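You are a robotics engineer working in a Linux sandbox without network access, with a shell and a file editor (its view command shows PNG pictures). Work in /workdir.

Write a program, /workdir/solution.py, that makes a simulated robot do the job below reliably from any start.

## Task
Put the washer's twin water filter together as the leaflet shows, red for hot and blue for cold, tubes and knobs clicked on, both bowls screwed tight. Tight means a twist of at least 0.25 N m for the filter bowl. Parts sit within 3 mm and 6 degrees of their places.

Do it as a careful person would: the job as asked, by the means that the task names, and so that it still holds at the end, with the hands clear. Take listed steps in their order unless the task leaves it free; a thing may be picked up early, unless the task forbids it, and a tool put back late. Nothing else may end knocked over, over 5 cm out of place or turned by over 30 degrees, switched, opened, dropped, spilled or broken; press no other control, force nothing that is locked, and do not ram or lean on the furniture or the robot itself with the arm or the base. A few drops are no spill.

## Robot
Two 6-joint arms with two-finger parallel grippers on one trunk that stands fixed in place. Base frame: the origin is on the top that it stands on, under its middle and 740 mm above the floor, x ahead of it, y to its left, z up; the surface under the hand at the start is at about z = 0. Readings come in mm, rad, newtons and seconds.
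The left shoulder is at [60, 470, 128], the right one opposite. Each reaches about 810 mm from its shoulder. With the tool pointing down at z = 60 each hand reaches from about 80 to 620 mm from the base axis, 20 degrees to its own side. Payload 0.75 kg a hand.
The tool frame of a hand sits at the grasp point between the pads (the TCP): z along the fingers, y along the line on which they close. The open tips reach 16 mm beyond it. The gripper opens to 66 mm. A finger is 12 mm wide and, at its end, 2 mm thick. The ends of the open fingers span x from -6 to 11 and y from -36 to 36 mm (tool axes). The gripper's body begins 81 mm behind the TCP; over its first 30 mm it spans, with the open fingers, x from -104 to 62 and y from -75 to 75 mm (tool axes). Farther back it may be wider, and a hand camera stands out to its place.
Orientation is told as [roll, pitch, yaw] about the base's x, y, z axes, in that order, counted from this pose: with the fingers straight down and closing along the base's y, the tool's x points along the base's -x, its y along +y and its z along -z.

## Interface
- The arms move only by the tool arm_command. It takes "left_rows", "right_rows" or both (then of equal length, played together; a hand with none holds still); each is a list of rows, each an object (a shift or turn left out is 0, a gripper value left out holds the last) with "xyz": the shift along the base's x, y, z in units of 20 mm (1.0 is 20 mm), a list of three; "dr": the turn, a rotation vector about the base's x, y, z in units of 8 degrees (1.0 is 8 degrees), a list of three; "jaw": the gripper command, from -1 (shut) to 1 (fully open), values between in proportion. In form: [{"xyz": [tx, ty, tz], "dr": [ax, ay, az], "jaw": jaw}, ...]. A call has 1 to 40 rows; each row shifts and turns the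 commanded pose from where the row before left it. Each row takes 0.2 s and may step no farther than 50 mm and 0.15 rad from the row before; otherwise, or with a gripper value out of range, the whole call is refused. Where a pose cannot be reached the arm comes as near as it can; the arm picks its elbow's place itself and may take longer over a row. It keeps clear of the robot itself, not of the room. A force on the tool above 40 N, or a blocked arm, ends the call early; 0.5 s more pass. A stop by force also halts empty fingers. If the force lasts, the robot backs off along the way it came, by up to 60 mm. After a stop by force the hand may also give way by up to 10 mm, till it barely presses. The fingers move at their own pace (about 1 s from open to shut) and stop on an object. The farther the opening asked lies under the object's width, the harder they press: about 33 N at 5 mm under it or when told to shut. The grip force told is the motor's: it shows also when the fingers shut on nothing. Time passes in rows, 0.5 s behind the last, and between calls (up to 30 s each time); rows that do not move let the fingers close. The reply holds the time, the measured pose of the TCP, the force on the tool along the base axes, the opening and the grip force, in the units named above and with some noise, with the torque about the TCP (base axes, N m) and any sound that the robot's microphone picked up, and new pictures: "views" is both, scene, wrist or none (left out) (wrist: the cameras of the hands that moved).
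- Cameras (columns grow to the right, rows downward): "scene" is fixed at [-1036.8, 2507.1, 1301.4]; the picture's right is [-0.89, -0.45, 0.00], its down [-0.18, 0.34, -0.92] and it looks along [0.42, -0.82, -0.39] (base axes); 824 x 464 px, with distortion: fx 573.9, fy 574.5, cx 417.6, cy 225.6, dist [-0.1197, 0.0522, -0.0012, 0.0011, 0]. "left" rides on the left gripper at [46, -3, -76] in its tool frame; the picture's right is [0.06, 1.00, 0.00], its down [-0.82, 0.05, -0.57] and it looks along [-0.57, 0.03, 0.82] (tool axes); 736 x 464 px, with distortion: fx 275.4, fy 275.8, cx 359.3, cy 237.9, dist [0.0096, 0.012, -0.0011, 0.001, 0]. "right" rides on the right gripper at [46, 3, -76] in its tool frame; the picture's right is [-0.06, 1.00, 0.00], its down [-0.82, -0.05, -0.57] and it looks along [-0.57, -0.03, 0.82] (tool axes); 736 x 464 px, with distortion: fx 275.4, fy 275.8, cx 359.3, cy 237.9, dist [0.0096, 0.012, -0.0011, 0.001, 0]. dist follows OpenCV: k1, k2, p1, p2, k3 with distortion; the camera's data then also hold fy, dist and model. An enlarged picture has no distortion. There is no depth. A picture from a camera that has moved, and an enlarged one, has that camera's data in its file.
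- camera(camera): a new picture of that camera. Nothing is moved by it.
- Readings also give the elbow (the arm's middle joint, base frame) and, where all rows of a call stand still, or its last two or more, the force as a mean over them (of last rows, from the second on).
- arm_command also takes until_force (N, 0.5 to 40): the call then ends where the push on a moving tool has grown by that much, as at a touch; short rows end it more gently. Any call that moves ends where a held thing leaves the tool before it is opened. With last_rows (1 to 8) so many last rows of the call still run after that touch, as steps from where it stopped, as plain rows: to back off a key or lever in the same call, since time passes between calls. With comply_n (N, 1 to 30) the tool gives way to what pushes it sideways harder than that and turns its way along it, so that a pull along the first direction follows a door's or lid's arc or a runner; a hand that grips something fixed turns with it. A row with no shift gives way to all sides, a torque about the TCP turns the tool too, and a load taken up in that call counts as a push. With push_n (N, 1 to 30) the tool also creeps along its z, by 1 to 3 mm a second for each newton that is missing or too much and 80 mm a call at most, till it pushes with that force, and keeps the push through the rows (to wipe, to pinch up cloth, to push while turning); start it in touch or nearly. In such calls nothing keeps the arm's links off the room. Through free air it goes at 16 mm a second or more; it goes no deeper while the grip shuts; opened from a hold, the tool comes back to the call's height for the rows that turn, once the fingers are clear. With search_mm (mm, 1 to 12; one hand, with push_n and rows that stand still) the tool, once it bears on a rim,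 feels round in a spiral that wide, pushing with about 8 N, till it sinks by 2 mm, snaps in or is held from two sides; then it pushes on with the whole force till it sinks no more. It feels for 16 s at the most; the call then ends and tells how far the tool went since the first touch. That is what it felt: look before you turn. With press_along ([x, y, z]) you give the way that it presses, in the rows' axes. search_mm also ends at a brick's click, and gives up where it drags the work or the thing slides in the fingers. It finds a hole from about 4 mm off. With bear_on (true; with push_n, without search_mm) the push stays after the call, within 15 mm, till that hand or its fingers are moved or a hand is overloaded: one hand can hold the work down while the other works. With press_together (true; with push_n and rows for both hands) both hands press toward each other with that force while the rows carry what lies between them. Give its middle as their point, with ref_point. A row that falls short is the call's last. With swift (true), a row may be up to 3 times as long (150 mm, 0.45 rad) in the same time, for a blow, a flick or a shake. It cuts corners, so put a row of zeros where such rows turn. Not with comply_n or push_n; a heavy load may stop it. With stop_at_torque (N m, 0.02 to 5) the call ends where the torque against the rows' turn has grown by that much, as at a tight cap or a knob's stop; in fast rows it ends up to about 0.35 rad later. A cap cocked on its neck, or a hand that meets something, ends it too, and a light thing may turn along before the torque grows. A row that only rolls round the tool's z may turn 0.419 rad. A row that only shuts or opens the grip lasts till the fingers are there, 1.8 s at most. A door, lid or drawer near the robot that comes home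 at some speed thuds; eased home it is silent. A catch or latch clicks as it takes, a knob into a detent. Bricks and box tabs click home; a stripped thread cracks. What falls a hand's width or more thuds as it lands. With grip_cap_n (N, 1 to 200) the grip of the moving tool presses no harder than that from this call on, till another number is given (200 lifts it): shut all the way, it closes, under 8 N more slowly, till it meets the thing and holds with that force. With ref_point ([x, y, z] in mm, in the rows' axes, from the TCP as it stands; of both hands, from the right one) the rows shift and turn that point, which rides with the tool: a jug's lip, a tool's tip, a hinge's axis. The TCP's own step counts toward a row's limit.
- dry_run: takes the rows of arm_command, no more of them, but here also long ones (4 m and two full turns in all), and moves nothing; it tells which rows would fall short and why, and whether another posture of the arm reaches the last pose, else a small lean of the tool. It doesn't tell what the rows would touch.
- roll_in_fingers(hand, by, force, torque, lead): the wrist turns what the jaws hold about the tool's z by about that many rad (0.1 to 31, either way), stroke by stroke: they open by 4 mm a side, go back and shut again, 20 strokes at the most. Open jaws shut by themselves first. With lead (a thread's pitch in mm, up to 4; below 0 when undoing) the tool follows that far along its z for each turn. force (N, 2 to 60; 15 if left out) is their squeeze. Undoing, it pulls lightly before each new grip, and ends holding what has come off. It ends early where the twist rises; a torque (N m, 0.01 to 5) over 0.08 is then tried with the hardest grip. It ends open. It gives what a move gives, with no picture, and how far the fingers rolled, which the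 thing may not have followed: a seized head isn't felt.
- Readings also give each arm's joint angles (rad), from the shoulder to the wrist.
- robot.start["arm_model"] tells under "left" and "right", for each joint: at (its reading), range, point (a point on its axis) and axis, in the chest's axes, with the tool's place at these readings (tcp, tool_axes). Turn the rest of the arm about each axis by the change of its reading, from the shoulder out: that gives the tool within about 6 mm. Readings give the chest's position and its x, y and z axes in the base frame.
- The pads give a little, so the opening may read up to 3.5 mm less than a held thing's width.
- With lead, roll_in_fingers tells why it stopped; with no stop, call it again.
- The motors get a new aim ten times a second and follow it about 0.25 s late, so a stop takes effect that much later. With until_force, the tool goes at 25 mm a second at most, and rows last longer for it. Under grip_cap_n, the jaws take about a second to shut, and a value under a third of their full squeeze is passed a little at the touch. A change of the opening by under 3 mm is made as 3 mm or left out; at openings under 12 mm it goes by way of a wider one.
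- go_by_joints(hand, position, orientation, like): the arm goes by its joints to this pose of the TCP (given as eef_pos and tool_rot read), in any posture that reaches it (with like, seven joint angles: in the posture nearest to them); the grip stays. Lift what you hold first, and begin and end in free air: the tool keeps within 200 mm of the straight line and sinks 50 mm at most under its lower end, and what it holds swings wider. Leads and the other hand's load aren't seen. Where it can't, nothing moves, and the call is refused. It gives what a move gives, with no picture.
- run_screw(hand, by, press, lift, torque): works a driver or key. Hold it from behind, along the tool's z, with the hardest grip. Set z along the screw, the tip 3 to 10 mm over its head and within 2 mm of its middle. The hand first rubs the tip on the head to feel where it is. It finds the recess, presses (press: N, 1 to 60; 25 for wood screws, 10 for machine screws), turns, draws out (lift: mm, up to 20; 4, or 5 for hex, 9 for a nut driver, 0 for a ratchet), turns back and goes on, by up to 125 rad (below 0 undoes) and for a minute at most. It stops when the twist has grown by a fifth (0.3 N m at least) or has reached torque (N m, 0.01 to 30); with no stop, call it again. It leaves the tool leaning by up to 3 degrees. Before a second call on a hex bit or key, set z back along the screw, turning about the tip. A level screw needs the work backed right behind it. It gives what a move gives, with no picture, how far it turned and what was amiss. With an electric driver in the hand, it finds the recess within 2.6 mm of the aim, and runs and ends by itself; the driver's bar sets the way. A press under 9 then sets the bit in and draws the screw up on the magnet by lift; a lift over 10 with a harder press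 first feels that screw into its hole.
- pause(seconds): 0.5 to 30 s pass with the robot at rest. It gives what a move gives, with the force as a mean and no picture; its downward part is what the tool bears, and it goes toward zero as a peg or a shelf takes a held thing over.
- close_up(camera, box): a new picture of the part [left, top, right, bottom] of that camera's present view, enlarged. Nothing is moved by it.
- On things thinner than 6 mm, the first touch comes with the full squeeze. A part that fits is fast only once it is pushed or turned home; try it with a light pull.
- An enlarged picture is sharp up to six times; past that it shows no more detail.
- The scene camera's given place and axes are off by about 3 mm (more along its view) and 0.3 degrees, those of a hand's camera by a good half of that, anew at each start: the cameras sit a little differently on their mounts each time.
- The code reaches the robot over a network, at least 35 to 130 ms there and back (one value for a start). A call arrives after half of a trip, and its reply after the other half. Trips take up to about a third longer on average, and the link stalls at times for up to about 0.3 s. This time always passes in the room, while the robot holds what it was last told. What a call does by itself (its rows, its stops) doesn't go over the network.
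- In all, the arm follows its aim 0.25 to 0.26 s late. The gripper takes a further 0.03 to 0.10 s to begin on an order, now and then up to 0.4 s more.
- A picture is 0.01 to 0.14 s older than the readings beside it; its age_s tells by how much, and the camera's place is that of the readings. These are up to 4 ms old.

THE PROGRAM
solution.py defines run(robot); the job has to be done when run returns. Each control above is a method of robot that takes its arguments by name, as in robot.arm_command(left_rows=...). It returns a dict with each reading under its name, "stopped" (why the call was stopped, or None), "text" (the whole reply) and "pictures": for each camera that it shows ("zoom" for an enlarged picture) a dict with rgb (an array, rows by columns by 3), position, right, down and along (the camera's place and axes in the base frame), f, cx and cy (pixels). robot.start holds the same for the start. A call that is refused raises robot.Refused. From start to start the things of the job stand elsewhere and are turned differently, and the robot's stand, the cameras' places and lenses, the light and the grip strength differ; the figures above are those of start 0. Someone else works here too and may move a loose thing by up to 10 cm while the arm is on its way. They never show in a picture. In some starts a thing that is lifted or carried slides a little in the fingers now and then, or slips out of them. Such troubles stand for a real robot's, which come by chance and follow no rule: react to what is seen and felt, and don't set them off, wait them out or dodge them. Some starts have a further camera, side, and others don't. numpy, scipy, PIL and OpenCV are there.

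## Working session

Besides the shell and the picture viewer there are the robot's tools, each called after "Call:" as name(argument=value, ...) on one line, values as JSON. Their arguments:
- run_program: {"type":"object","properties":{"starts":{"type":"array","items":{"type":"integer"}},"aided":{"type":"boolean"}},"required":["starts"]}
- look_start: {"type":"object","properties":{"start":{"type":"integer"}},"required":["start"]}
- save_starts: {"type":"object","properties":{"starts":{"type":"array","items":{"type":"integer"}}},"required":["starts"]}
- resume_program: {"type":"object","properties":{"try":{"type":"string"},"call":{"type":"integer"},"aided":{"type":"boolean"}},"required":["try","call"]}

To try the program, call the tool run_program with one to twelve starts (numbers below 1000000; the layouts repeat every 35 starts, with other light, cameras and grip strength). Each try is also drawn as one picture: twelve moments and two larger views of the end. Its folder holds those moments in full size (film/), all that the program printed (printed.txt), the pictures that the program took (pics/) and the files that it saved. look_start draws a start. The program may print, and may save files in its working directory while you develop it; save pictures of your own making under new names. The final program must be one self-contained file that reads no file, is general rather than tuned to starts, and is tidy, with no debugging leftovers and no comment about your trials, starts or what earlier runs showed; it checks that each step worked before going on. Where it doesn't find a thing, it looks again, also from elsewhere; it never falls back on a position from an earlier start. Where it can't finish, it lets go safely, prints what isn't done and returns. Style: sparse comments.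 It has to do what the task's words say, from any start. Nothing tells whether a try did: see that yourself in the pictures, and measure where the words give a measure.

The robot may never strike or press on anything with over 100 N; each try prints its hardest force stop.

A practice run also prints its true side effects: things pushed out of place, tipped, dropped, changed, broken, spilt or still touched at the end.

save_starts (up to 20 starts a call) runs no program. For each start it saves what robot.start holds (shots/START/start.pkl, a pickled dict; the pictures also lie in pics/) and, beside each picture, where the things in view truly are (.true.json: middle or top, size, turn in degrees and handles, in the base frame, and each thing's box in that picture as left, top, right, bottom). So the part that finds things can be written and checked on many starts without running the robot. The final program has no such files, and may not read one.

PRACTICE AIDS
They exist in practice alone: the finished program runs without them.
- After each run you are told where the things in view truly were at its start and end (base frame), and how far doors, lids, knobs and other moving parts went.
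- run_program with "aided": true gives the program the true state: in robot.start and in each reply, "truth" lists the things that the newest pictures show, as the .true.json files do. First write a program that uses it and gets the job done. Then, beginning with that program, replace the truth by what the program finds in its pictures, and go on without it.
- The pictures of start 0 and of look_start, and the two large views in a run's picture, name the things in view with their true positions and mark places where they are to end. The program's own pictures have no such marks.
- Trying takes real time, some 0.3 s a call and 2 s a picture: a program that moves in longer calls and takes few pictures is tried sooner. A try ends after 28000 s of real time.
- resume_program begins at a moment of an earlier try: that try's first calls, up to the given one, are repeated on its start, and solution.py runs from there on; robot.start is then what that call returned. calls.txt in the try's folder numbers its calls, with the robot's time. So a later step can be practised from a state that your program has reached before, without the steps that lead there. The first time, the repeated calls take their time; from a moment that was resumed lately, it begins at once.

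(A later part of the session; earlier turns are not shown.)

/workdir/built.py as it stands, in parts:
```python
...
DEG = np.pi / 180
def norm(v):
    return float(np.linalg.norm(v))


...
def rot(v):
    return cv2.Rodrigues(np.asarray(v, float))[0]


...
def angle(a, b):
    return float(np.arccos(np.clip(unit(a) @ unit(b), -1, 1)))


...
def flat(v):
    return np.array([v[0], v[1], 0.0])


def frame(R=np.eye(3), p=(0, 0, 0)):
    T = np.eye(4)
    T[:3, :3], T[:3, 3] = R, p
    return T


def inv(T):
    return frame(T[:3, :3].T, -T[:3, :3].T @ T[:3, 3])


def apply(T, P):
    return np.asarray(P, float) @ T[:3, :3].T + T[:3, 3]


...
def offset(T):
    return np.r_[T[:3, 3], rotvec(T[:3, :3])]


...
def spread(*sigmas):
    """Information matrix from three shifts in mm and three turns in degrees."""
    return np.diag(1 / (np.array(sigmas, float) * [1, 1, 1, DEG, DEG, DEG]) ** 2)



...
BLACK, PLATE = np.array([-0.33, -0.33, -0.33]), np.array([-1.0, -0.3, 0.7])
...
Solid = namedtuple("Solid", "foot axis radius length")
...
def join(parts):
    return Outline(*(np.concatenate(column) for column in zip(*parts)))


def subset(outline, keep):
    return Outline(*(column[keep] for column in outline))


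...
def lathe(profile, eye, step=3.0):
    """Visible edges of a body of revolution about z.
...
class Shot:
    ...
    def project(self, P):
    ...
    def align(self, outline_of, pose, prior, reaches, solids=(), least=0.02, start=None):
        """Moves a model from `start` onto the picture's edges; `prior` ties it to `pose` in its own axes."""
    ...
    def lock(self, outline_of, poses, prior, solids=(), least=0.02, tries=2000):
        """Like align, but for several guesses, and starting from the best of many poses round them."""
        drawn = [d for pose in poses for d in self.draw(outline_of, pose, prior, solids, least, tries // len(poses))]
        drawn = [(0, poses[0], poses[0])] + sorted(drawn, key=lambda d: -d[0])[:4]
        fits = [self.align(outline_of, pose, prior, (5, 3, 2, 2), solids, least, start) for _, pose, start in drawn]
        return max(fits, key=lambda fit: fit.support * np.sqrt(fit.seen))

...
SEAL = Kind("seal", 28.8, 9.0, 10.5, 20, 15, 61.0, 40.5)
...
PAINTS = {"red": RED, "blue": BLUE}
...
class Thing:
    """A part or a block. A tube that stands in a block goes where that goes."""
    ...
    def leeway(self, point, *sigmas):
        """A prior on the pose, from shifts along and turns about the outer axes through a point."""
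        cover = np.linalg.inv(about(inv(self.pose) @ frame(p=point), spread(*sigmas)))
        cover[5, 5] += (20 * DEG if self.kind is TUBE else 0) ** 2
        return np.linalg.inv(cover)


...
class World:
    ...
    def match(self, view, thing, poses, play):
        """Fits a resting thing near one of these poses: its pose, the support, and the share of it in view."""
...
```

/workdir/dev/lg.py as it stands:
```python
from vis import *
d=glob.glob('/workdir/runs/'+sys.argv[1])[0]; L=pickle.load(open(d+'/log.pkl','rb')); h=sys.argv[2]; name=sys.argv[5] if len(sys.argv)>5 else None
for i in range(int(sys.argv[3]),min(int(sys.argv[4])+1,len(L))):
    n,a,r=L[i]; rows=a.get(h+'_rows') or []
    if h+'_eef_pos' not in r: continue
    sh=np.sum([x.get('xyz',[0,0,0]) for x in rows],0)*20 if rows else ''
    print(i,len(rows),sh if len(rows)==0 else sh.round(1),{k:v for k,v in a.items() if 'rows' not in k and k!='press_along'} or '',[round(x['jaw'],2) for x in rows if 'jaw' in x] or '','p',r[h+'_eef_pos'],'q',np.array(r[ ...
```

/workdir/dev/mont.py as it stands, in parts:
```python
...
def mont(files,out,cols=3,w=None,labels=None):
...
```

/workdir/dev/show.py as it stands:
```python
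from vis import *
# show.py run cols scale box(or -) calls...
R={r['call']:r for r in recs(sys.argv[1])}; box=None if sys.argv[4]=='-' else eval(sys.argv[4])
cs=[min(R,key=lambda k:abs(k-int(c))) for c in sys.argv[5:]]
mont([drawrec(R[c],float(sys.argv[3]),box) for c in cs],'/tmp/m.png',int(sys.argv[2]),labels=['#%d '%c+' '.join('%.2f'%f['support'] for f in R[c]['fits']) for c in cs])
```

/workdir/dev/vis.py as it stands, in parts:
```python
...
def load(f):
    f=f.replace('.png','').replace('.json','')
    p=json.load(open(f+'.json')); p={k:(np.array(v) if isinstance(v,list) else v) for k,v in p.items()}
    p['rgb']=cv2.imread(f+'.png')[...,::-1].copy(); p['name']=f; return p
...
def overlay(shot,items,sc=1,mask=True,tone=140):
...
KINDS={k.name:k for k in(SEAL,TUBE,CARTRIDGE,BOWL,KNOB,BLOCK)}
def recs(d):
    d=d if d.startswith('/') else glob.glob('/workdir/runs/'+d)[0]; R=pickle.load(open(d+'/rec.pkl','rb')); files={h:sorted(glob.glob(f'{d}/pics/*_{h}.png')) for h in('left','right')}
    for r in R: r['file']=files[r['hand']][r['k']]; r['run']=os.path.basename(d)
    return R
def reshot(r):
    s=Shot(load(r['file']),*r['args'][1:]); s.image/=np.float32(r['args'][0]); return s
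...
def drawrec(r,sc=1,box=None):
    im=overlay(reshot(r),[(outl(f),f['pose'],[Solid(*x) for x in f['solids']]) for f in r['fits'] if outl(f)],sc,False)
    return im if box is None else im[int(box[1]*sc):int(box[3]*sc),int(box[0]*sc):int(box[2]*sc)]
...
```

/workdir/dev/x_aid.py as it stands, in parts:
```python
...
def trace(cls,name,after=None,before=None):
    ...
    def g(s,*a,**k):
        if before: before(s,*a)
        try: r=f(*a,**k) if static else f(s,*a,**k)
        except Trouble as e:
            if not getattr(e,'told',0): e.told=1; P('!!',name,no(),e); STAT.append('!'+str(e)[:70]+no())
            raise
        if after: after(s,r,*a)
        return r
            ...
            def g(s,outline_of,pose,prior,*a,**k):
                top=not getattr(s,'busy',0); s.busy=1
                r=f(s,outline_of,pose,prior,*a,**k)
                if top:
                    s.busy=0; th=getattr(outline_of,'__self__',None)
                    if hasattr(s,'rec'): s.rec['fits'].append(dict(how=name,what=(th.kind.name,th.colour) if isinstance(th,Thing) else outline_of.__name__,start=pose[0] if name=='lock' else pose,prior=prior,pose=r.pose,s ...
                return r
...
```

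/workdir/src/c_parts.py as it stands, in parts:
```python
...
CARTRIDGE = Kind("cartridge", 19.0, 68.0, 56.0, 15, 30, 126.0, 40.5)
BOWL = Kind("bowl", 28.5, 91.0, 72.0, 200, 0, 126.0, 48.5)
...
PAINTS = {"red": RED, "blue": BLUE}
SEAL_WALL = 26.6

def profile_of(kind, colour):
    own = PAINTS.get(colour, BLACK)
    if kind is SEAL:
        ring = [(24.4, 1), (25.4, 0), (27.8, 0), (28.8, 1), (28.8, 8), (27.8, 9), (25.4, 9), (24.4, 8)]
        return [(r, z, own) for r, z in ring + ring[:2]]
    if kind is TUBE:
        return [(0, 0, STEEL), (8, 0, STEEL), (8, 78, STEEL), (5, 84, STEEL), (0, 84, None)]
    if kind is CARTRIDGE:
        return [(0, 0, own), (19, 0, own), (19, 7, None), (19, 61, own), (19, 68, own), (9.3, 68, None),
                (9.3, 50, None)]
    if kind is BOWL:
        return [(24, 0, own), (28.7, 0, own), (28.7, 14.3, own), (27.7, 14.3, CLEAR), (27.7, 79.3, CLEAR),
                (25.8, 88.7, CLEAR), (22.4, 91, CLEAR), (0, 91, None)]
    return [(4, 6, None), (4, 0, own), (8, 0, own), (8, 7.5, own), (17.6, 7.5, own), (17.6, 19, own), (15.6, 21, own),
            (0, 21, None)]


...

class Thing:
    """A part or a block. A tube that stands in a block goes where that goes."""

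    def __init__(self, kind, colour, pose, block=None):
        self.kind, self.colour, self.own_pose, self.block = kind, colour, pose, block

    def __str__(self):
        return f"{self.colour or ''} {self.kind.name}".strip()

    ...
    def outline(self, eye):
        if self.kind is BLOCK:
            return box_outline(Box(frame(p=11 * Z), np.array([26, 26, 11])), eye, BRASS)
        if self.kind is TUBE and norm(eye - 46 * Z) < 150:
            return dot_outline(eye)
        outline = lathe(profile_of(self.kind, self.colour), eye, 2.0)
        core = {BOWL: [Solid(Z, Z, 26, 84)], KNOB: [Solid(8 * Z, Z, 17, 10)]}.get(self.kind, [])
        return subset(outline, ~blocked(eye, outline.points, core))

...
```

```bash
cd /workdir/dev && python3 lg.py 023_start39 right 152 166 cartridge | cut -c1-260; python3 - <<'E'
import pickle,numpy as np
s=pickle.load(open('/workdir/shots/1/start.pkl','rb'))
m=s['arm_model']['right']
for k,v in m.items(): print(k,np.round(v,3).tolist())
E
python3 show.py 023_start39 3 1.2 "(130,0,600,400)" 149 154 156 160 163 173
```

```text
152 1 [0 0 0] {'grip_cap_n': 15} [-1.0] p [91.9, -225.3, 61.9] q [1.42 0.14 2.07 0.02 1.43 0.02] F [0.9, 2.0, 4.1] w 36.1  
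153 4 [ 0.6  4.1 54.3]   p [92.5, -223.2, 109.9] q [1.42 0.06 1.99 0.03 1.59 0.02] F [0.4, 0.6, -4.7] w 36.1  
154 1 [0 0 0] {'views': 'wrist'}  p [92.6, -223.1, 110.2] q [1.42 0.06 1.99 0.03 1.59 0.02] F [0.1, 0.5, -3.2] w 36.1  [([93, -226, 82], 0), ([281, 387, 34], 0)]
155 33 [216.5 304.8  87.5]   p [309.1, 84.8, 192.8] q [1.   0.85 0.43 0.46 1.58 2.26] F [2.7, 3.4, 0.3] w 36.1  
156 1 [0 0 0] {'views': 'wrist'}  p [309.0, 86.3, 192.7] q [1.   0.85 0.43 0.46 1.57 2.26] F [6.7, 10.4, 7.9] w 36.1  [([305, 95, 161], 7), ([281, 387, 34], 0)]
157 2 [-6.  -6.4 14.1]   p [305.7, 79.6, 194.4] q [1.01 0.74 0.63 0.44 1.47 2.2 ] F [6.8, 11.5, 2.0] w 36.1  
158 1 [0 0 0] {'views': 'wrist'}  p [305.7, 79.5, 194.6] q [1.01 0.74 0.63 0.44 1.47 2.2 ] F [5.5, 8.5, 0.5] w 36.1  [([303, 88, 162], 6), ([281, 387, 34], 0)]
159 1 [-1.8  2.7  2.2]   p [304.7, 81.7, 196.2] q [1.01 0.74 0.63 0.45 1.46 2.2 ] F [7.2, 10.1, 1.3] w 36.1  
160 1 [0 0 0] {'views': 'wrist'}  p [304.6, 81.8, 196.5] q [1.01 0.74 0.63 0.45 1.46 2.2 ] F [6.3, 9.9, 1.9] w 36.1  [([302, 90, 164], 7), ([281, 387, 34], 0)]
161 7 [  3.3  -1.  -11.7]   p [304.8, 81.8, 192.8] q [1.01 0.72 0.69 0.46 1.42 2.18] F [7.2, 9.7, 4.0] w 36.1  
162 12 [ -1.    1.7 -71.9]   p [297.7, 88.4, 158.9] q [1.02 0.67 0.9  0.5  1.22 2.1 ] F [1.8, 5.5, 17.8] w 36.4  
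163 1 [0 0 0] {'views': 'wrist'}  p [297.4, 88.3, 157.6] q [1.02 0.67 0.91 0.5  1.22 2.1 ] F [1.1, 6.0, 16.1] w 36.1  [([297, 91, 147], 18), ([281, 387, 34], 0)]
164 0  {'grip_cap_n': 200}  p [297.3, 88.2, 157.3] q [1.02 0.67 0.91 0.5  1.22 2.1 ] F [0.0, 5.0, 16.1] w 36.1  
165 4 [ 1.1  0.4 51.3]   p [302.8, 80.7, 180.8] q [1.01 0.7  0.76 0.45 1.37 2.17] F [-6.2, -10.4, -2.9] w 36.1  
166 15 [-56.8 -60.2  75.1]   p [249.9, 27.2, 246.2] q [1.2  0.5  0.8  0.02 1.6  1.28] F [4.2, 10.7, 3.3] w 36.1  
at [0.886, 0.17, 0.0, 1.308, 0.001, 1.679, 0.88]
range [[-3.054, 3.054], [-1.815, 1.222], [0.0, 0.0], [0.035, 3.107], [-3.054, 3.054], [-1.833, 2.199], [-3.054, 3.054]]
point [[60.0, -470.0, -48.0], [60.0, -470.0, 0.0], [60.0, -470.0, 0.0], [129.2, -385.3, 285.7], [255.2, -231.1, 304.2], [318.2, -154.0, 313.5], [317.1, -155.2, 208.8]]
axis [[0.0, 0.0, 1.0], [-0.774, 0.633, 0.0], [0.0, 0.0, 0.0], [-0.774, 0.633, 0.0], [0.63, 0.771, 0.093], [-0.774, 0.633, 0.001], [-0.01, -0.011, -1.0]]Traceback (most recent call last):
  File "<stdin>", line 4, in <module>
    return _wrapfunc(a, 'round', decimals=decimals, out=out)
    return _wrapit(obj, method, *args, **kwds)
    result = getattr(arr, method)(*args, **kwds)
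numpy._core._exceptions._UFuncOutputCastingError: Cannot cast ufunc 'multiply' output from dtype('float64') to dtype('bool') with casting rule 'same_kind'
```

View /tmp/m.png

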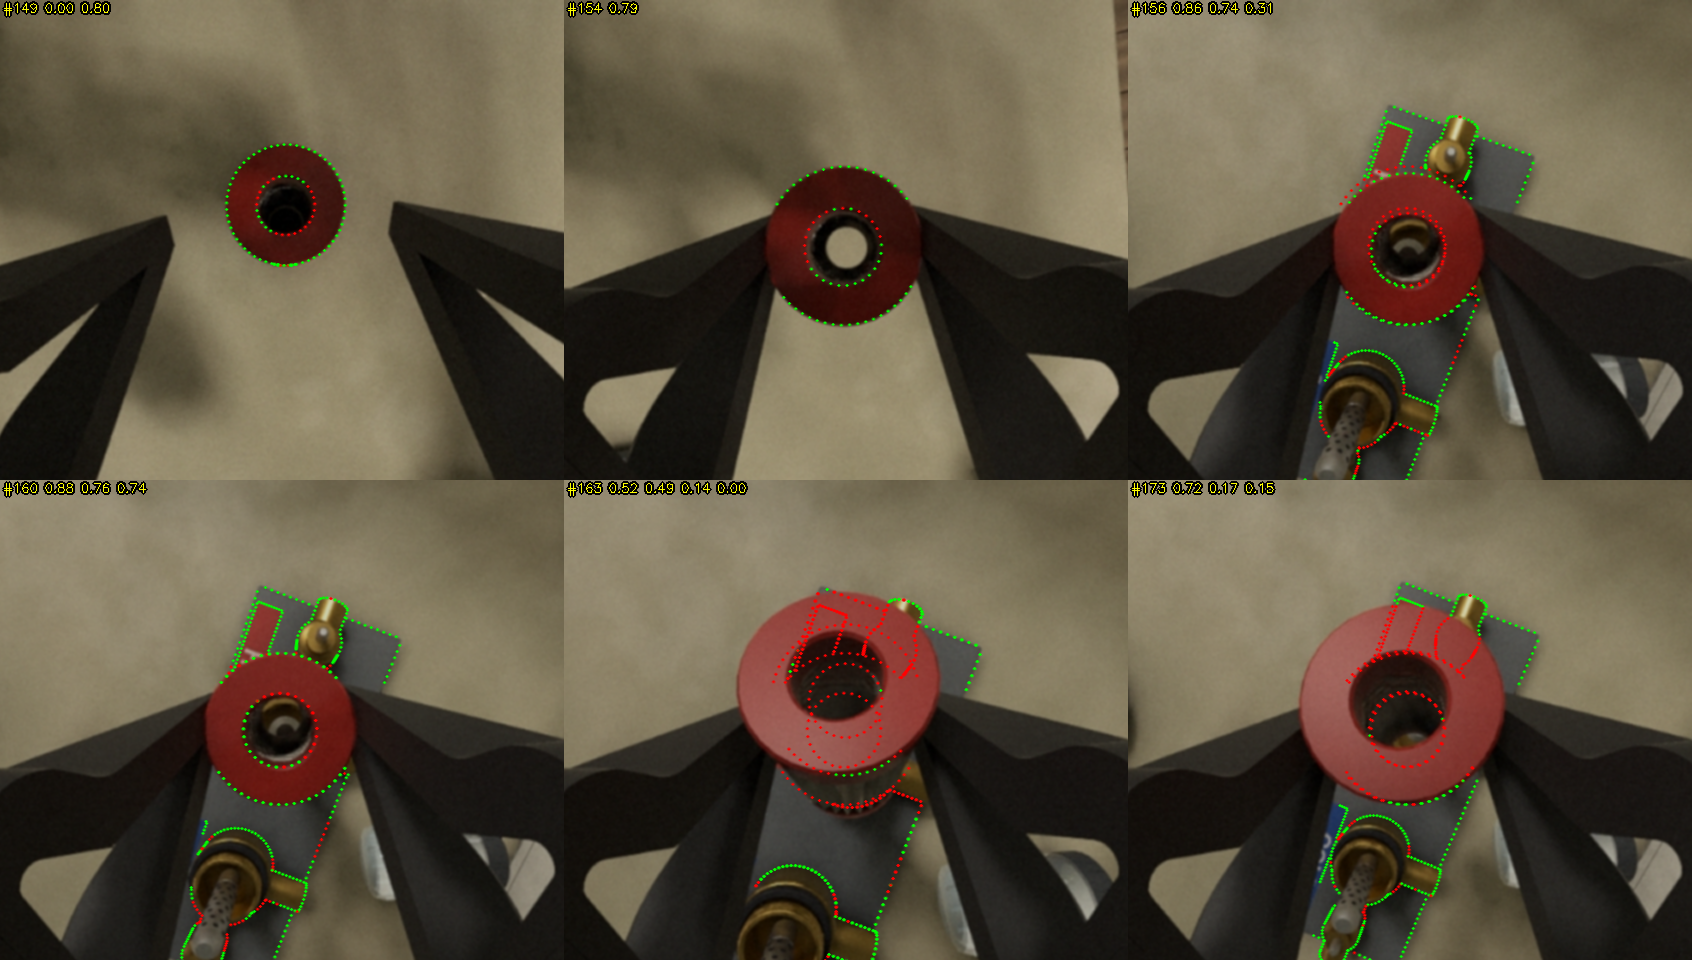

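```bash
cd /workdir/dev && grep -h "inspect" ../runs/023_start3[67]/trace.txt ../runs/023_start40/trace.txt | cut -c1-110; cat mont.py; cat > crop.py <<'E'
from vis import *
# crop.py size scale cols overlay(0/1) run:call ...   (crop round the last fitted thing)
size,sc,cols,ov=int(sys.argv[1]),float(sys.argv[2]),int(sys.argv[3]),int(sys.argv[4]); ims=[]; ls=[]
for a in sys.argv[5:]:
    run,c=a.split(':'); R={r['call']:r for r in recs(run)}; r=R[min(R,key=lambda k:abs(k-int(c)))]
    f=[f for f in r['fits'] if isinstance(f['what'],tuple)][-1]; s=reshot(r); u=s.project(apply(f['pose'],Z*KINDS[f['what'][0]].length*.55))[0]
    u=np.clip(u,size/2,np.array([736,464])-size/2); box=(u[0]-size/2,u[1]-size/2,u[0]+size/2,u[1]+size/2)
    if ov: im=drawrec(r,sc,box)
    else: im=cv2.resize(cv2.imread(r['file'])[int(box[1]):int(box[1])+size,int(box[0]):int(box[0])+size],None,fx=sc,fy=sc,interpolation=cv2.INTER_CUBIC); im=np.clip(im*(130/np.percentile(im,80)),0,255).astype(np.uint8)
    ims.append(im); ls.append(a[-7:]+' %.2f'%f['support'])
mont(ims,'/tmp/m.png',cols,labels=ls)
E
python3 crop.py 170 3 3 1 023_start36:139 023_start36:205 023_start36:236 023_start36:148 023_start36:87 023_start39:62
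```

```text
 inspect #62 seal 0.74/148 [-58.01   0.72  60.64]/6 R[-58.   0.  60.]/8
 inspect #87 seal 0.56/134 [56.59  1.09 56.53]/4 R[57.1  1.  61. ]/10
 inspect #115 tube 0.30/72 None R[-58.1   0.   82. ]/0
 inspect #139 tube 0.43/70 [58.18 -0.14 81.82]/0 R[58.1 -0.  82. ]/0
 inspect #205 cartridge 1.00/74 [-57.71   0.06  72.83]/1 R[-57.1  -0.   74. ]/0
 inspect #236 cartridge 0.94/88 [58.29 -0.07 87.38]/0 R[59.1 -0.1 89. ]/1
 inspect #336 bowl 0.67/183 [-58.41   0.24  93.26]/1 R[-58.1   0.   94. ]/0
 inspect #424 bowl 0.76/184 [58.57  0.23 94.23]/1 R[58. -1. 94.]/0
 inspect #450 knob 0.97/65 [-128.78   -0.4    58.72]/0 R[-128.1    0.7   57. ]/0
 inspect #476 knob 0.91/65 [128.92  -0.01  59.17]/0 R[128.1  -0.7  57. ]/0
 inspect #62 seal 0.90/99 [-57.64  -0.78  44.35]/8 R[-57.  -0.  45.]/0
 inspect #89 seal 0.70/86 [57.74 -1.18 44.14]/13 R[58. -1. 45.]/0
 inspect #117 tube 0.40/72 [-58.61  -0.04  82.55]/1 R[-58.   0.  82.]/0
 inspect #149 tube 0.45/70 [58.45 -0.21 81.17]/1 R[58. -0. 82.]/0
 inspect #179 cartridge 0.80/74 [-58.13  -0.48  72.97]/0 R[-58.   0.  74.]/0
 inspect #208 cartridge 0.97/74 [57.55  0.74 72.73]/1 R[58.  1. 74.]/0
 inspect #287 bowl 0.71/184 [-57.8   -0.3   94.44]/1 R[-58.   0.  94.]/0
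 inspect #372 bowl 0.61/186 [58.56 -0.38 94.01]/1 R[58.  1. 94.]/0
 inspect #404 knob 0.91/65 [-128.97   -0.22   58.58]/0 R[-128.   -1.   57.]/0
 inspect #438 knob 0.89/65 [129.07  -0.12  59.35]/0 R[128.   1.  57.]/0
 inspect #62 seal 0.63/105 [-57.06  -0.09  51.66]/6 R[-56.6  -1.3  57. ]/20
 inspect #91 seal 0.72/104 [59.97 -0.84 48.37]/16 R[57.6 -1.7 45. ]/0
 inspect #117 tube 0.16/72 None R[-58.6  -0.3  82. ]/0
 inspect #145 tube 0.42/70 [58.63 -0.1  81.02]/0 R[57.8 -0.3 82. ]/0
 inspect #179 cartridge 1.00/75 [-58.48   0.05  73.12]/0 R[-59.2   0.5  74. ]/0
 inspect #206 cartridge 0.85/115 [57.15  0.89 88.22]/2 R[58.4 -1.1 90. ]/0
 inspect #294 bowl 0.67/186 [-57.94  -0.04  91.43]/1 R[-57.2   0.5  94. ]/0
 inspect #373 bowl 0.80/189 [58.93 -0.39 94.29]/1 R[58.   0.1 94. ]/0
 inspect #401 knob 0.93/65 [-128.95   -0.02   58.25]/0 R[-128.2   -0.5   57. ]/0
 inspect #429 knob 0.95/65 [129.17  -0.14  59.04]/1 R[127.4  -0.1  57. ]/0
import sys,cv2,numpy as np
def mont(files,out,cols=3,w=None,labels=None):
    ims=[]
    for i,f in enumerate(files):
        im=cv2.imread(f) if isinstance(f,str) else f
        if im is None: im=np.zeros((100,100,3),np.uint8)
        if w: im=cv2.resize(im,(w,int(im.shape[0]*w/im.shape[1])),interpolation=cv2.INTER_AREA if w<im.shape[1] else cv2.INTER_CUBIC)
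        im=im.copy()
        lab=labels[i] if labels else (f[-40:] if isinstance(f,str) else str(i))
        cv2.putText(im,lab,(3,12),0,0.42,(0,0,0),3);cv2.putText(im,lab,(3,12),0,0.42,(0,255,255),1)
        ims.append(im)
    H=max(i.shape[0] for i in ims);W=max(i.shape[1] for i in ims)
    rows=(len(ims)+cols-1)//cols
    M=np.zeros((rows*H,cols*W,3),np.uint8)
    for k,im in enumerate(ims):
        r,c=divmod(k,cols);M[r*H:r*H+im.shape[0],c*W:c*W+im.shape[1]]=im
    cv2.imwrite(out,M)
if __name__=='__main__':
    mont(sys.argv[4:],sys.argv[1],int(sys.argv[2]),int(sys.argv[3]) or None)
```

View /tmp/m.png

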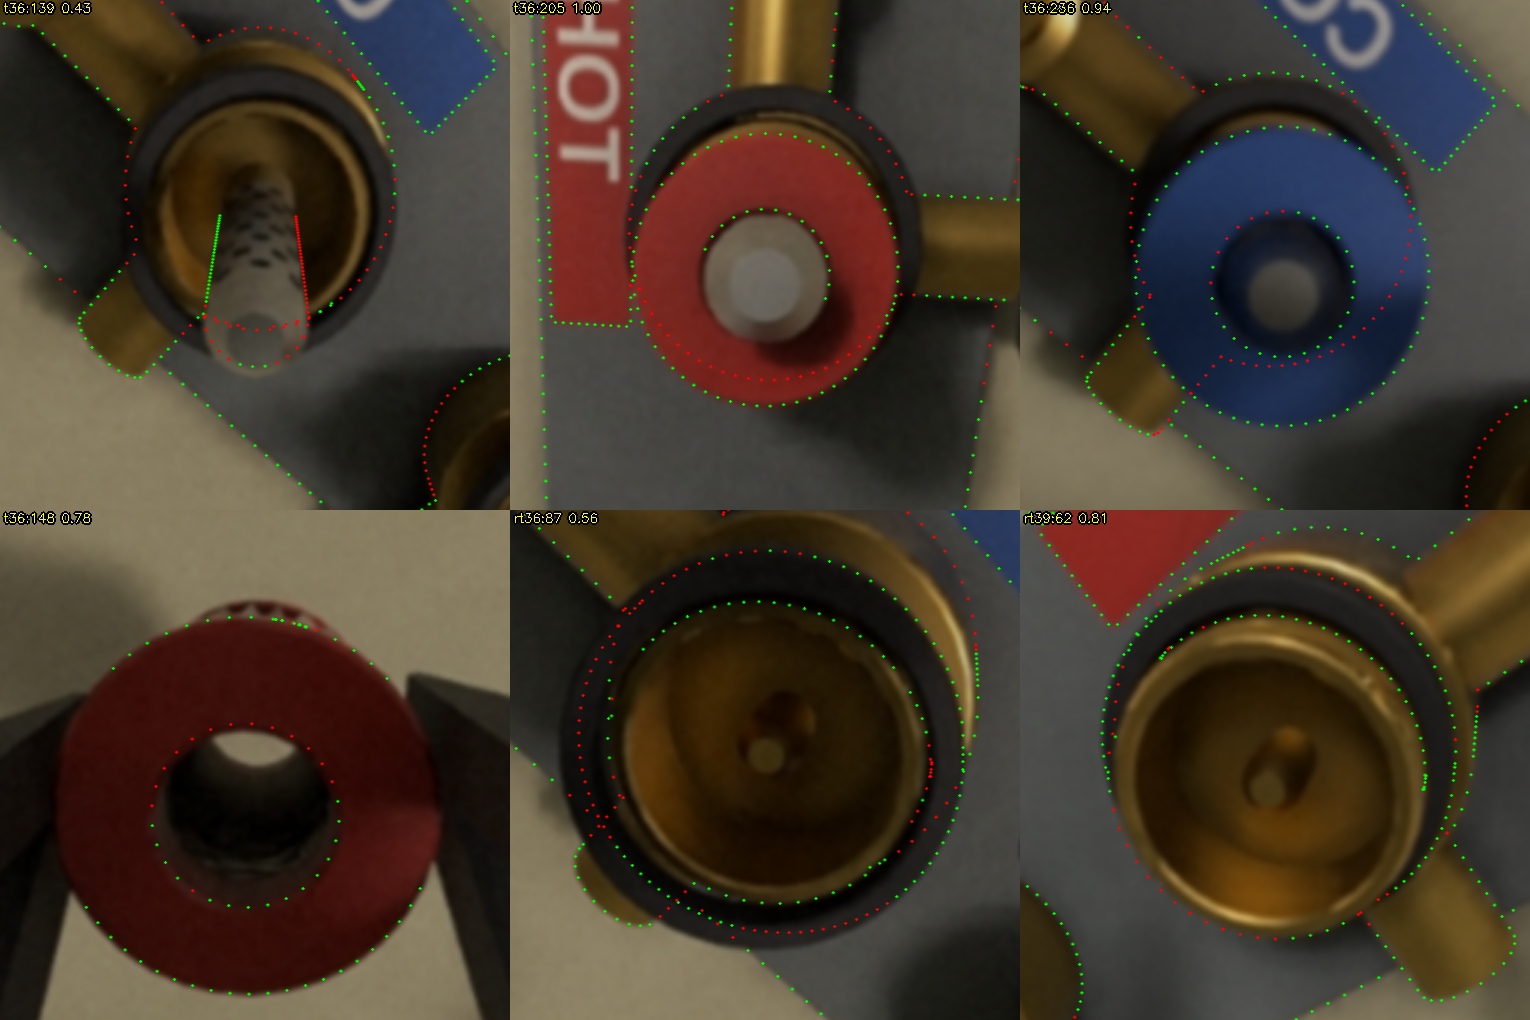

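```bash
cd /workdir/dev && cat > t19.py <<'E'
from vis import *
import re
for run in ('023_start36','023_start37','023_start39','023_start40'):
    R={r['call']:r for r in recs(run)}
    for l in open(f'/workdir/runs/{run}/trace.txt'):
        m=re.match(r' inspect #(\d+) (\w+) .*R(.*)',l)
        if not m: continue
        r=R[int(m[1])]; k=KINDS[m[2]]; f=r['fits'][-1]; s=reshot(r); th=Thing(k,f['what'][1],f['start']); sol=[Solid(*x) for x in f['solids']]
        th.pose=inv(f['start'])@f['start']
        tight=s.align(th.outline,f['start'],spread(.5,.5,.2,.3,.3,1),(3,2,2),sol)
        loose=s.lock(th.outline,[f['start']@frame(p=Z*z) for z in (0,5,10,15)],th.leeway(th.centre,*((1.5,1.5,3,8,8,1) if k is SEAL else (1.5,1.5,3,2,2,1))),sol,tries=6000)
        print(run[-2:],m[1],k.name,m[3],'tight %.2f/%d'%(tight.support,tight.seen),offset(inv(f['start'])@tight.pose)[:3],'loose %.2f/%d'%(loose.support,loose.seen),apply(inv(f['start'])@loose.pose,th.centre)-th.centre,'%.0f'%(angle((inv(f['start'])@loose.pose)[:3,2],Z)/DEG))
E
python3 t19.py | sort -k3,3 -s; python3 crop.py 120 3.5 4 1 023_start36:450 023_start36:476 023_start37:404 023_start40:429 023_start36:430 023_start36:433 023_start36:438 023_start36:444
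```

```text
36 336 bowl [-58.1   0.   94. ]/0 tight 0.66/185 [-0.29  0.52  0.  ] loose 0.67/184 [-0.36  0.25 -0.38] 1
36 424 bowl [58. -1. 94.]/0 tight 0.76/185 [0.57 0.3  0.04] loose 0.76/184 [0.57 0.23 0.23] 1
37 287 bowl [-58.   0.  94.]/0 tight 0.53/185 [-0.14  0.07  0.06] loose 0.71/184 [ 0.2  -0.3   0.43] 1
37 372 bowl [58.  1. 94.]/0 tight 0.57/185 [ 0.17 -0.18  0.04] loose 0.61/186 [ 0.56 -0.38  0.02] 1
40 294 bowl [-57.2   0.5  94. ]/0 tight 0.50/186 [-0.14  0.02 -0.  ] loose 0.64/185 [ 0.24 -0.31 -1.98] 1
40 373 bowl [58.   0.1 94. ]/0 tight 0.59/188 [0.51 0.05 0.06] loose 0.80/188 [ 0.93 -0.4   0.3 ] 1
36 205 cartridge [-57.1  -0.   74. ]/0 tight 0.95/74 [ 0.46  0.09 -0.05] loose 1.00/74 [ 0.27  0.07 -1.66] 1
36 236 cartridge [59.1 -0.1 89. ]/1 tight 0.23/75 [ 0.38 -0.2   0.  ] loose 0.93/88 [ 0.21  0.02 12.7 ] 1
37 179 cartridge [-58.   0.  74.]/0 tight 0.75/75 [-0.06 -0.48 -0.05] loose 0.80/75 [ 0.09 -0.32 -0.93] 1
37 208 cartridge [58.  1. 74.]/0 tight 0.93/76 [-0.22  0.7  -0.06] loose 0.96/74 [-0.42  0.72 -1.74] 1
40 179 cartridge [-59.2   0.5  74. ]/0 tight 1.00/75 [-0.36  0.2  -0.06] loose 1.00/75 [-0.47  0.06 -1.37] 0
40 206 cartridge [58.4 -1.1 90. ]/0 tight 0.13/82 [-0.1   0.16  0.  ] loose 0.85/115 [-0.85  0.89 13.7 ] 2
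36 450 knob [-128.1    0.7   57. ]/0 tight 0.80/65 [-0.25 -0.25  0.04] loose 0.97/65 [-0.76 -0.4   2.15] 0
36 476 knob [128.1  -0.7  57. ]/0 tight 0.63/65 [-0.39 -0.16  0.04] loose 0.89/65 [ 0.87 -0.01  2.56] 0
37 404 knob [-128.   -1.   57.]/0 tight 0.74/65 [-0.03 -0.3   0.05] loose 0.92/65 [-1.06 -0.21  2.31] 0
37 438 knob [128.   1.  57.]/0 tight 0.68/65 [-0.49 -0.08  0.06] loose 0.88/65 [ 1.02 -0.13  2.72] 0
40 401 knob [-128.2   -0.5   57. ]/0 tight 0.76/65 [-0.19 -0.1   0.04] loose 0.93/65 [-0.94 -0.02  1.71] 0
40 429 knob [127.4  -0.1  57. ]/0 tight 0.65/65 [ 0.01 -0.17  0.03] loose 0.95/65 [ 1.15 -0.14  2.47] 1
36 62 seal [-58.   0.  60.]/8 tight 0.28/105 [-0.28 -0.56 -0.02] loose 0.74/149 [-0.02  0.71 15.71] 6
36 87 seal [57.1  1.  61. ]/10 tight 0.34/106 [ 0.49 -0.68 -0.01] loose 0.72/157 [-0.77  0.89 16.67] 7
37 62 seal [-57.  -0.  45.]/0 tight 0.66/100 [ 0.26 -0.88 -0.02] loose 0.90/99 [ 0.37 -0.77 -0.65] 8
37 89 seal [58. -1. 45.]/0 tight 0.60/98 [-0.2  -1.16  0.01] loose 0.61/97 [-0.24 -1.26  0.51] 2
39 62 seal [-57.  -1.  45.]/0 tight 0.65/105 [ 0.42 -0.56  0.03] loose 0.80/105 [ 0.52 -0.37  0.08] 7
39 87 seal [58.  0. 56.]/11 tight 0.24/105 [ 0.16  0.23 -0.  ] loose 0.72/129 [-0.76 -0.29 11.03] 5
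40 62 seal [-56.6  -1.3  57. ]/20 tight 0.33/107 [-0.1  -0.72 -0.02] loose 0.59/99 [ 1.11 -0.01  5.59] 7
40 91 seal [57.6 -1.7 45. ]/0 tight 0.44/107 [-0.92 -0.05  0.02] loose 0.71/106 [ 0.36 -1.24  1.12] 11
36 115 tube [-58.1   0.   82. ]/0 tight 0.13/72 [ 0.12 -0.2   0.  ] loose 0.29/73 [-0.45  0.08 -0.01] 0
36 139 tube [58.1 -0.  82. ]/0 tight 0.43/72 [ 0.19 -0.14 -0.02] loose 0.46/78 [ 1.23 -1.79  6.97] 2
37 117 tube [-58.   0.  82.]/0 tight 0.36/72 [-0.24 -0.06  0.  ] loose 0.40/72 [-0.61 -0.02  0.02] 1
37 149 tube [58. -0. 82.]/0 tight 0.39/72 [0.11 0.09 0.  ] loose 0.45/70 [ 0.52 -0.29 -0.86] 1
39 117 tube [-58.   0.  83.]/0 tight 0.28/72 [-0.27  0.04  0.  ] loose 0.32/72 [-0.43  0.    0.01] 1
39 145 tube [58.  0. 82.]/0 tight 0.39/72 [ 0.23  0.12 -0.  ] loose 0.42/70 [ 0.47 -0.13 -0.6 ] 0
40 117 tube [-58.6  -0.3  82. ]/0 tight 0.14/72 [-0.38  0.23  0.  ] loose 0.16/72 [-0.58  0.61  0.4 ] 1
40 145 tube [57.8 -0.3 82. ]/0 tight 0.38/72 [0.23 0.21 0.  ] loose 0.44/70 [ 0.71 -0.19 -0.96] 1
```

View /tmp/m.png

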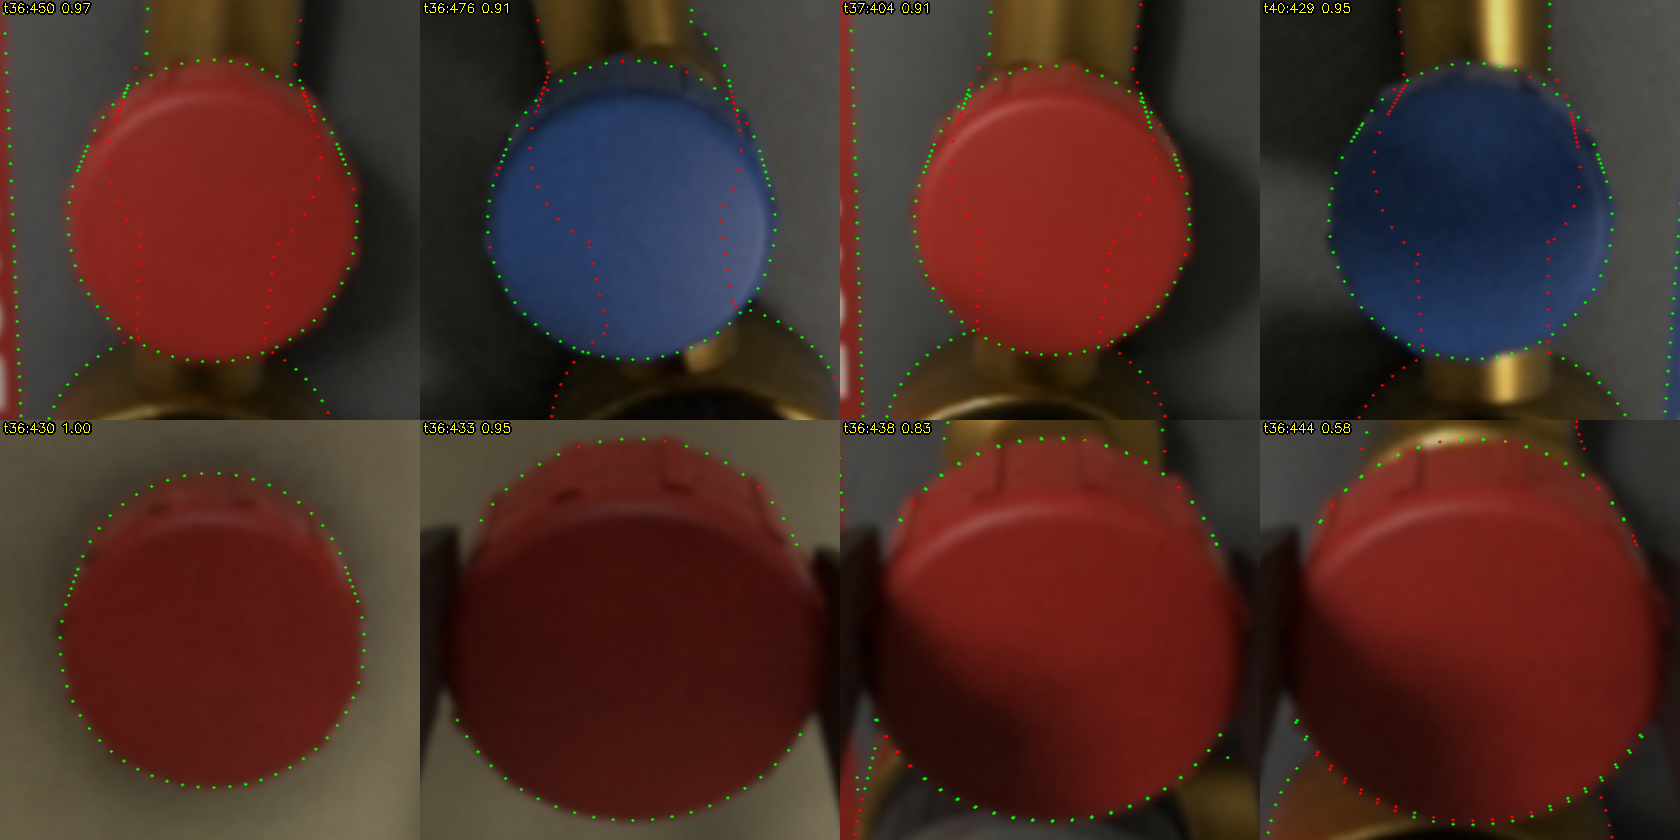

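```bash
cd /workdir/dev && cat > t20.py <<'E'
from vis import *
import vis
def cases(pattern,kind):
    for d in sorted(glob.glob('/workdir/runs/'+pattern)):
        for r in recs(d):
            T=r['truth'] or []; m=[t for t in T if 'manifold' in t['name']]
            mf=[f for f in r['fits'] if f['what']=='manifold_outline' and f['support']>.7 and f['seen']>140]
            fs=[f for f in r['fits'] if isinstance(f['what'],tuple) and f['what'][0]==kind and f['how']=='lock']
            if not(m and mf and fs): continue
            f=fs[-1]; M=frame(rot(Z*m[0]['yaw']*DEG),flat(m[0]['centre'])); cam=M@inv(mf[-1]['pose'])
            c=apply(cam@f['pose'],Z*KINDS[kind].length/2); ts=[t for t in T if t['name'].endswith(kind) and norm(t['centre']-c)<8]
            if ts and norm(apply(inv(M),c)[:2]-[0,0])<150 and c[2]>50: yield r,f,cam,ts[0],reshot(r)
def ev(C,kind,show=False):
    E=[]
    for r,f,cam,t,s in C:
        th=Thing(KINDS[kind],f['what'][1],frame()); g=s.lock(th.outline,[f['start']],f['prior'],[Solid(*x) for x in f['solids']])
        P=cam@g.pose; e=inv(cam)[:3,:3]@(apply(P,Z*th.kind.length/2)-t['centre']); E.append([*e,angle(P[:3,2],Z)/DEG-t['tilt'],g.support,r['load'] is not None])
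        if show: print(r['run'][-2:],r['call'],np.array(E[-1]),t['tilt'])
    E=np.array(E)
    return '  '.join('%s n%d mean %s sd %s'%(n,len(e),e.mean(0)[:5],e.std(0)[:4]) for n,e in (('held',E[E[:,5]>0]),('free',E[E[:,5]==0])) if len(e))
if __name__=='__main__':
    old=vis.profile_of
    C=list(cases('023*','knob'))
    for r,top,low in ((17.6,21,7.5),(17.9,21,7.5),(18.1,21,7.5),(17.9,21.5,7.5),(17.9,21,8)):
        vis.profile_of=lambda k,c:[(4,6,None),(4,0,PAINTS[c]),(8,0,PAINTS[c]),(8,low,PAINTS[c]),(r,low,PAINTS[c]),(r,top-2,PAINTS[c]),(r-2,top,PAINTS[c]),(0,top,None)]
        print(r,top,low,ev(C,'knob'))
    C=list(cases('023*','cartridge'))
    for r,b in ((19,9.3),(18.8,9.3),(18.8,9),(18.7,8.8),(19,9)):
        vis.profile_of=lambda k,c:[(0,0,PAINTS[c]),(r,0,PAINTS[c]),(r,7,None),(r,61,PAINTS[c]),(r,68,PAINTS[c]),(b,68,None),(b,50,None)]
        print(r,b,ev(C,'cartridge'))
E
python3 t20.py; python3 - <<'E'
import json,glob
for t in json.load(open('/workdir/shots/1/pics/000_scene.true.json'))['things']: print({k:v for k,v in t.items() if k not in('box','centre')})
E
```

```text
17.6 21 7.5 held n18 mean [ 0.11 -1.26 -1.54 -0.25  0.84] sd [1.77 1.72 1.45 1.46]  free n2 mean [-0.01  0.03 -1.67  0.22  0.94] sd [0.97 0.05 0.01 0.11]
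17.9 21 7.5 held n18 mean [ 0.1  -1.42 -0.15 -0.24  0.84] sd [1.78 1.73 1.48 1.47]  free n2 mean [ 0.01 -0.44  0.23  0.32  0.94] sd [0.96 0.06 0.02 0.18]
18.1 21 7.5 held n18 mean [ 0.1  -1.52  0.74 -0.36  0.84] sd [1.77 1.73 1.5  1.47]  free n2 mean [ 0.03 -0.76  1.46  0.35  0.93] sd [0.95 0.07 0.01 0.16]
17.9 21.5 7.5 held n18 mean [ 0.1  -1.66  0.49 -0.42  0.83] sd [1.77 1.73 1.48 1.44]  free n2 mean [-0.   -0.73  0.85  0.33  0.93] sd [0.95 0.08 0.08 0.22]
17.9 21 8 held n18 mean [ 0.1  -1.45 -0.41 -0.13  0.84] sd [1.77 1.73 1.49 1.48]  free n2 mean [ 0.03 -0.43  0.04  0.32  0.94] sd [0.97 0.05 0.04 0.11]
19 9.3 held n37 mean [ 0.32  0.    1.9  -0.3   0.69] sd [1.24 0.84 0.72 1.5 ]  free n6 mean [-0.26 -0.11  1.47  0.68  0.93] sd [0.43 0.66 0.75 0.63]
18.8 9.3 held n37 mean [ 0.44  0.36  1.18 -0.46  0.67] sd [1.44 1.01 0.79 1.49]  free n6 mean [-0.27  0.21  0.31  0.69  0.9 ] sd [0.43 0.62 0.83 0.64]
18.8 9 held n37 mean [ 0.26  0.06  1.04 -0.53  0.8 ] sd [1.07 0.68 0.67 1.52]  free n6 mean [-0.28  0.18  0.3   0.57  0.94] sd [0.39 0.63 0.81 0.68]
18.7 8.8 held n37 mean [ 0.4   0.25  0.51 -0.71  0.85] sd [1.3  0.72 0.73 1.45]  free n6 mean [-0.3   0.38 -0.29  0.56  0.93] sd [0.37 0.59 0.82 0.68]
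19 9 held n37 mean [ 0.3   0.    1.8  -0.65  0.84] sd [1.19 0.62 0.71 1.39]  free n6 mean [-0.19 -0.14  1.42  0.46  0.92] sd [0.41 0.54 0.6  0.54]
{'name': 'filter manifold', 'size': [320.0, 120.0, 61.0], 'yaw': -88.0, 'tilt': 0, 'foot_top_z': [0.0, 61.0]}
{'name': 'bowl seal', 'size': [58.0, 57.0, 9.0], 'yaw': -7.0, 'tilt': 0, 'foot_top_z': [0.0, 9.0]}
{'name': 'red cartridge', 'size': [38.0, 38.0, 68.0], 'yaw': -44.0, 'tilt': 0, 'foot_top_z': [0.0, 68.0]}
{'name': 'bowl seal', 'size': [58.0, 57.0, 9.0], 'yaw': 154.0, 'tilt': 0, 'foot_top_z': [0.0, 9.0]}
{'name': 'blue cartridge', 'size': [38.0, 38.0, 68.0], 'yaw': -4.0, 'tilt': 0, 'foot_top_z': [0.0, 68.0]}
{'name': 'strainer tube', 'size': [16.0, 16.0, 84.0], 'yaw': -57.0, 'tilt': 0, 'foot_top_z': [0.0, 84.0]}
{'name': 'filter bowl', 'size': [57.0, 55.0, 91.0], 'yaw': -149.0, 'tilt': 90, 'foot_top_z': [0.0, 55.0]}
{'name': 'red valve knob', 'size': [36.0, 36.0, 21.0], 'yaw': 82.0, 'tilt': 0, 'foot_top_z': [0.0, 21.0]}
{'name': 'strainer tube', 'size': [16.0, 16.0, 84.0], 'yaw': -122.0, 'tilt': 0, 'foot_top_z': [0.0, 84.0]}
{'name': 'filter bowl', 'size': [57.0, 55.0, 91.0], 'yaw': -120.0, 'tilt': 90, 'foot_top_z': [0.0, 55.0]}
{'name': 'blue valve knob', 'size': [36.0, 36.0, 21.0], 'yaw': 115.0, 'tilt': 0, 'foot_top_z': [0.0, 21.0]}
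{'name': 'holder block', 'size': [52.0, 52.0, 22.0], 'yaw': -122.0, 'tilt': 0, 'foot_top_z': [0.0, 22.0]}
{'name': 'holder block', 'size': [52.0, 52.0, 22.0], 'yaw': -57.0, 'tilt': 0, 'foot_top_z': [0.0, 22.0]}
{'name': 'leaflet', 'size': [420.0, 193.0, 265.0], 'yaw': -92.0, 'tilt': 0, 'foot_top_z': [0.0, 265.0]}
```

```bash
cd /workdir && python3 - <<'E'
import re
p='src/c_parts.py'; s=open(p).read()
s=s.replace('''        return [(0, 0, own), (19, 0, own), (19, 7, None), (19, 61, own), (19, 68, own), (9.3, 68, None),
                (9.3, 50, None)]''','''        return [(0, 0, own), (18.8, 0, own), (18.8, 7, None), (18.8, 61, own), (18.8, 67.7, own), (BORE, 67.7, None),
                (BORE, 50, None)]''')
s=s.replace('''    return [(4, 6, None), (4, 0, own), (8, 0, own), (8, 7.5, own), (17.6, 7.5, own), (17.6, 19, own), (15.6, 21, own),
            (0, 21, None)]''','''    return [(4, 6, None), (4, 0, own), (8, 0, own), (8, 7.5, own), (17.9, 7.5, own), (17.9, 19, own), (15.9, 21, own),
            (0, 21, None)]''')
s=s.replace("SEAL_WALL = 26.6","SEAL_WALL, BORE = 26.6, 8.9")
s=s.replace('''class Thing:''','''def bore_outline(eye):
    """The lower rim of a cartridge's dark bore, where it shows through the upper one."""
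    rim = lathe([(BORE, 5, BLACK), (BORE, 0, BLACK), (19, 0, None)], eye, 1.5)
    crossing = rim.points + (eye - rim.points) * CARTRIDGE.length / max(eye[2], 1)
    return subset(rim, (np.hypot(*crossing[:, :2].T) < BORE - 0.5) & (rim.points[:, 2] == 0))


class Thing:''')
s=s.replace('''        core = {BOWL''','''        if self.kind is CARTRIDGE:
            return join([outline, bore_outline(eye)])
        core = {BOWL''')
open(p,'w').write(s)
E
cd dev && python3 - <<'E'
from t20 import *
C=list(cases('023*','cartridge')); print(ev(C,'cartridge',True))
E
```

```text
36 186 [-0.01 -0.51  0.2  -0.36  0.76  1.  ] 3
36 188 [ 0.58  1.35  1.06 -1.2   0.81  1.  ] 2
36 190 [-0.93 -0.6  -0.12  0.1   0.79  1.  ] 3
36 192 [ 0.75 -0.79  0.71 -0.36  0.79  1.  ] 3
36 195 [ 0.5  -0.61 -0.08 -0.03  0.78  1.  ] 1
36 197 [-0.19 -0.72 -0.14  0.53  0.79  1.  ] 0
36 205 [-0.17 -0.29 -0.66  0.31  1.    0.  ] 0
36 219 [-0.49  0.14  1.17 -0.51  0.77  1.  ] 3
36 221 [ 1.54 -0.11 -0.09  0.82  0.77  1.  ] 0
36 223 [ 0.66 -1.08 -0.27  0.7   0.76  1.  ] 0
36 225 [ 1.29 -0.3   0.7   0.81  0.77  1.  ] 0
36 228 [-0.55  0.28  1.62 -0.53  0.7   1.  ] 1
36 236 [ 0.    0.47  0.46 -0.48  1.    0.  ] 1
37 160 [-0.47 -1.46  0.55 -0.04  0.76  1.  ] 4
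37 162 [ 0.42 -0.14  0.87 -0.36  0.79  1.  ] 2
37 164 [-0.05 -0.76  1.01 -0.13  0.7   1.  ] 2
37 166 [-0.25 -0.62  0.41 -0.27  0.78  1.  ] 2
37 169 [-0.57  2.03  0.85 -0.74  0.62  1.  ] 2
37 171 [-0.63  4.77  0.49  5.4   0.66  1.  ] 1
37 179 [-0.51 -0.49 -0.57  0.57  0.81  0.  ] 0
37 191 [1.17 0.09 1.01 0.43 0.75 1.  ] 2
37 193 [2.02 0.69 0.9  0.97 0.81 1.  ] 2
37 195 [ 1.89 -0.27  1.67  0.58  0.78  1.  ] 3
37 198 [ 2.   -0.35  0.57 -0.26  0.74  1.  ] 2
37 200 [ 0.74 -0.89  0.44 -0.91  0.75  1.  ] 2
37 208 [ 0.24  0.36 -0.05  1.07  0.87  0.  ] 0
39 156 [ 2.06  3.82  2.33 -2.41  0.63  1.  ] 7
39 158 [ 2.67  1.67  1.28 -5.19  0.7   1.  ] 6
39 160 [ 3.    2.4   1.38 -5.1   0.7   1.  ] 7
40 156 [-0.66  0.05  0.17  0.22  0.84  1.  ] 3
40 158 [-0.74  0.39  0.29 -0.3   0.87  1.  ] 1
40 160 [-1.21 -0.28  0.33 -0.02  0.84  1.  ] 2
40 162 [-0.66  0.1  -0.12 -0.26  0.83  1.  ] 2
40 164 [-0.29  0.19 -0.64  0.58  0.81  1.  ] 1
40 166 [-1.07 -0.47 -0.46  0.68  0.79  1.  ] 1
40 169 [-0.58  0.39 -0.51  0.21  0.74  1.  ] 0
40 171 [-1.27  0.1  -0.68  0.11  0.76  1.  ] 0
40 179 [-0.96  0.33 -0.61  0.21  0.99  0.  ] 0
40 191 [-1.34  0.25  0.75 -0.03  0.7   1.  ] 2
40 193 [-0.43 -0.15  1.13 -0.47  0.7   1.  ] 1
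40 195 [-0.24  0.47  0.86  0.15  0.7   1.  ] 0
40 198 [-0.53 -0.05  1.05 -0.77  0.74  1.  ] 1
40 206 [-0.34  1.5   1.48  1.68  0.9   0.  ] 0
held n37 mean [ 0.22  0.24  0.56 -0.22  0.76] sd [1.15 1.26 0.68 1.61]  free n6 mean [-0.29  0.31  0.01  0.56  0.93] sd [0.38 0.64 0.77 0.68]
```

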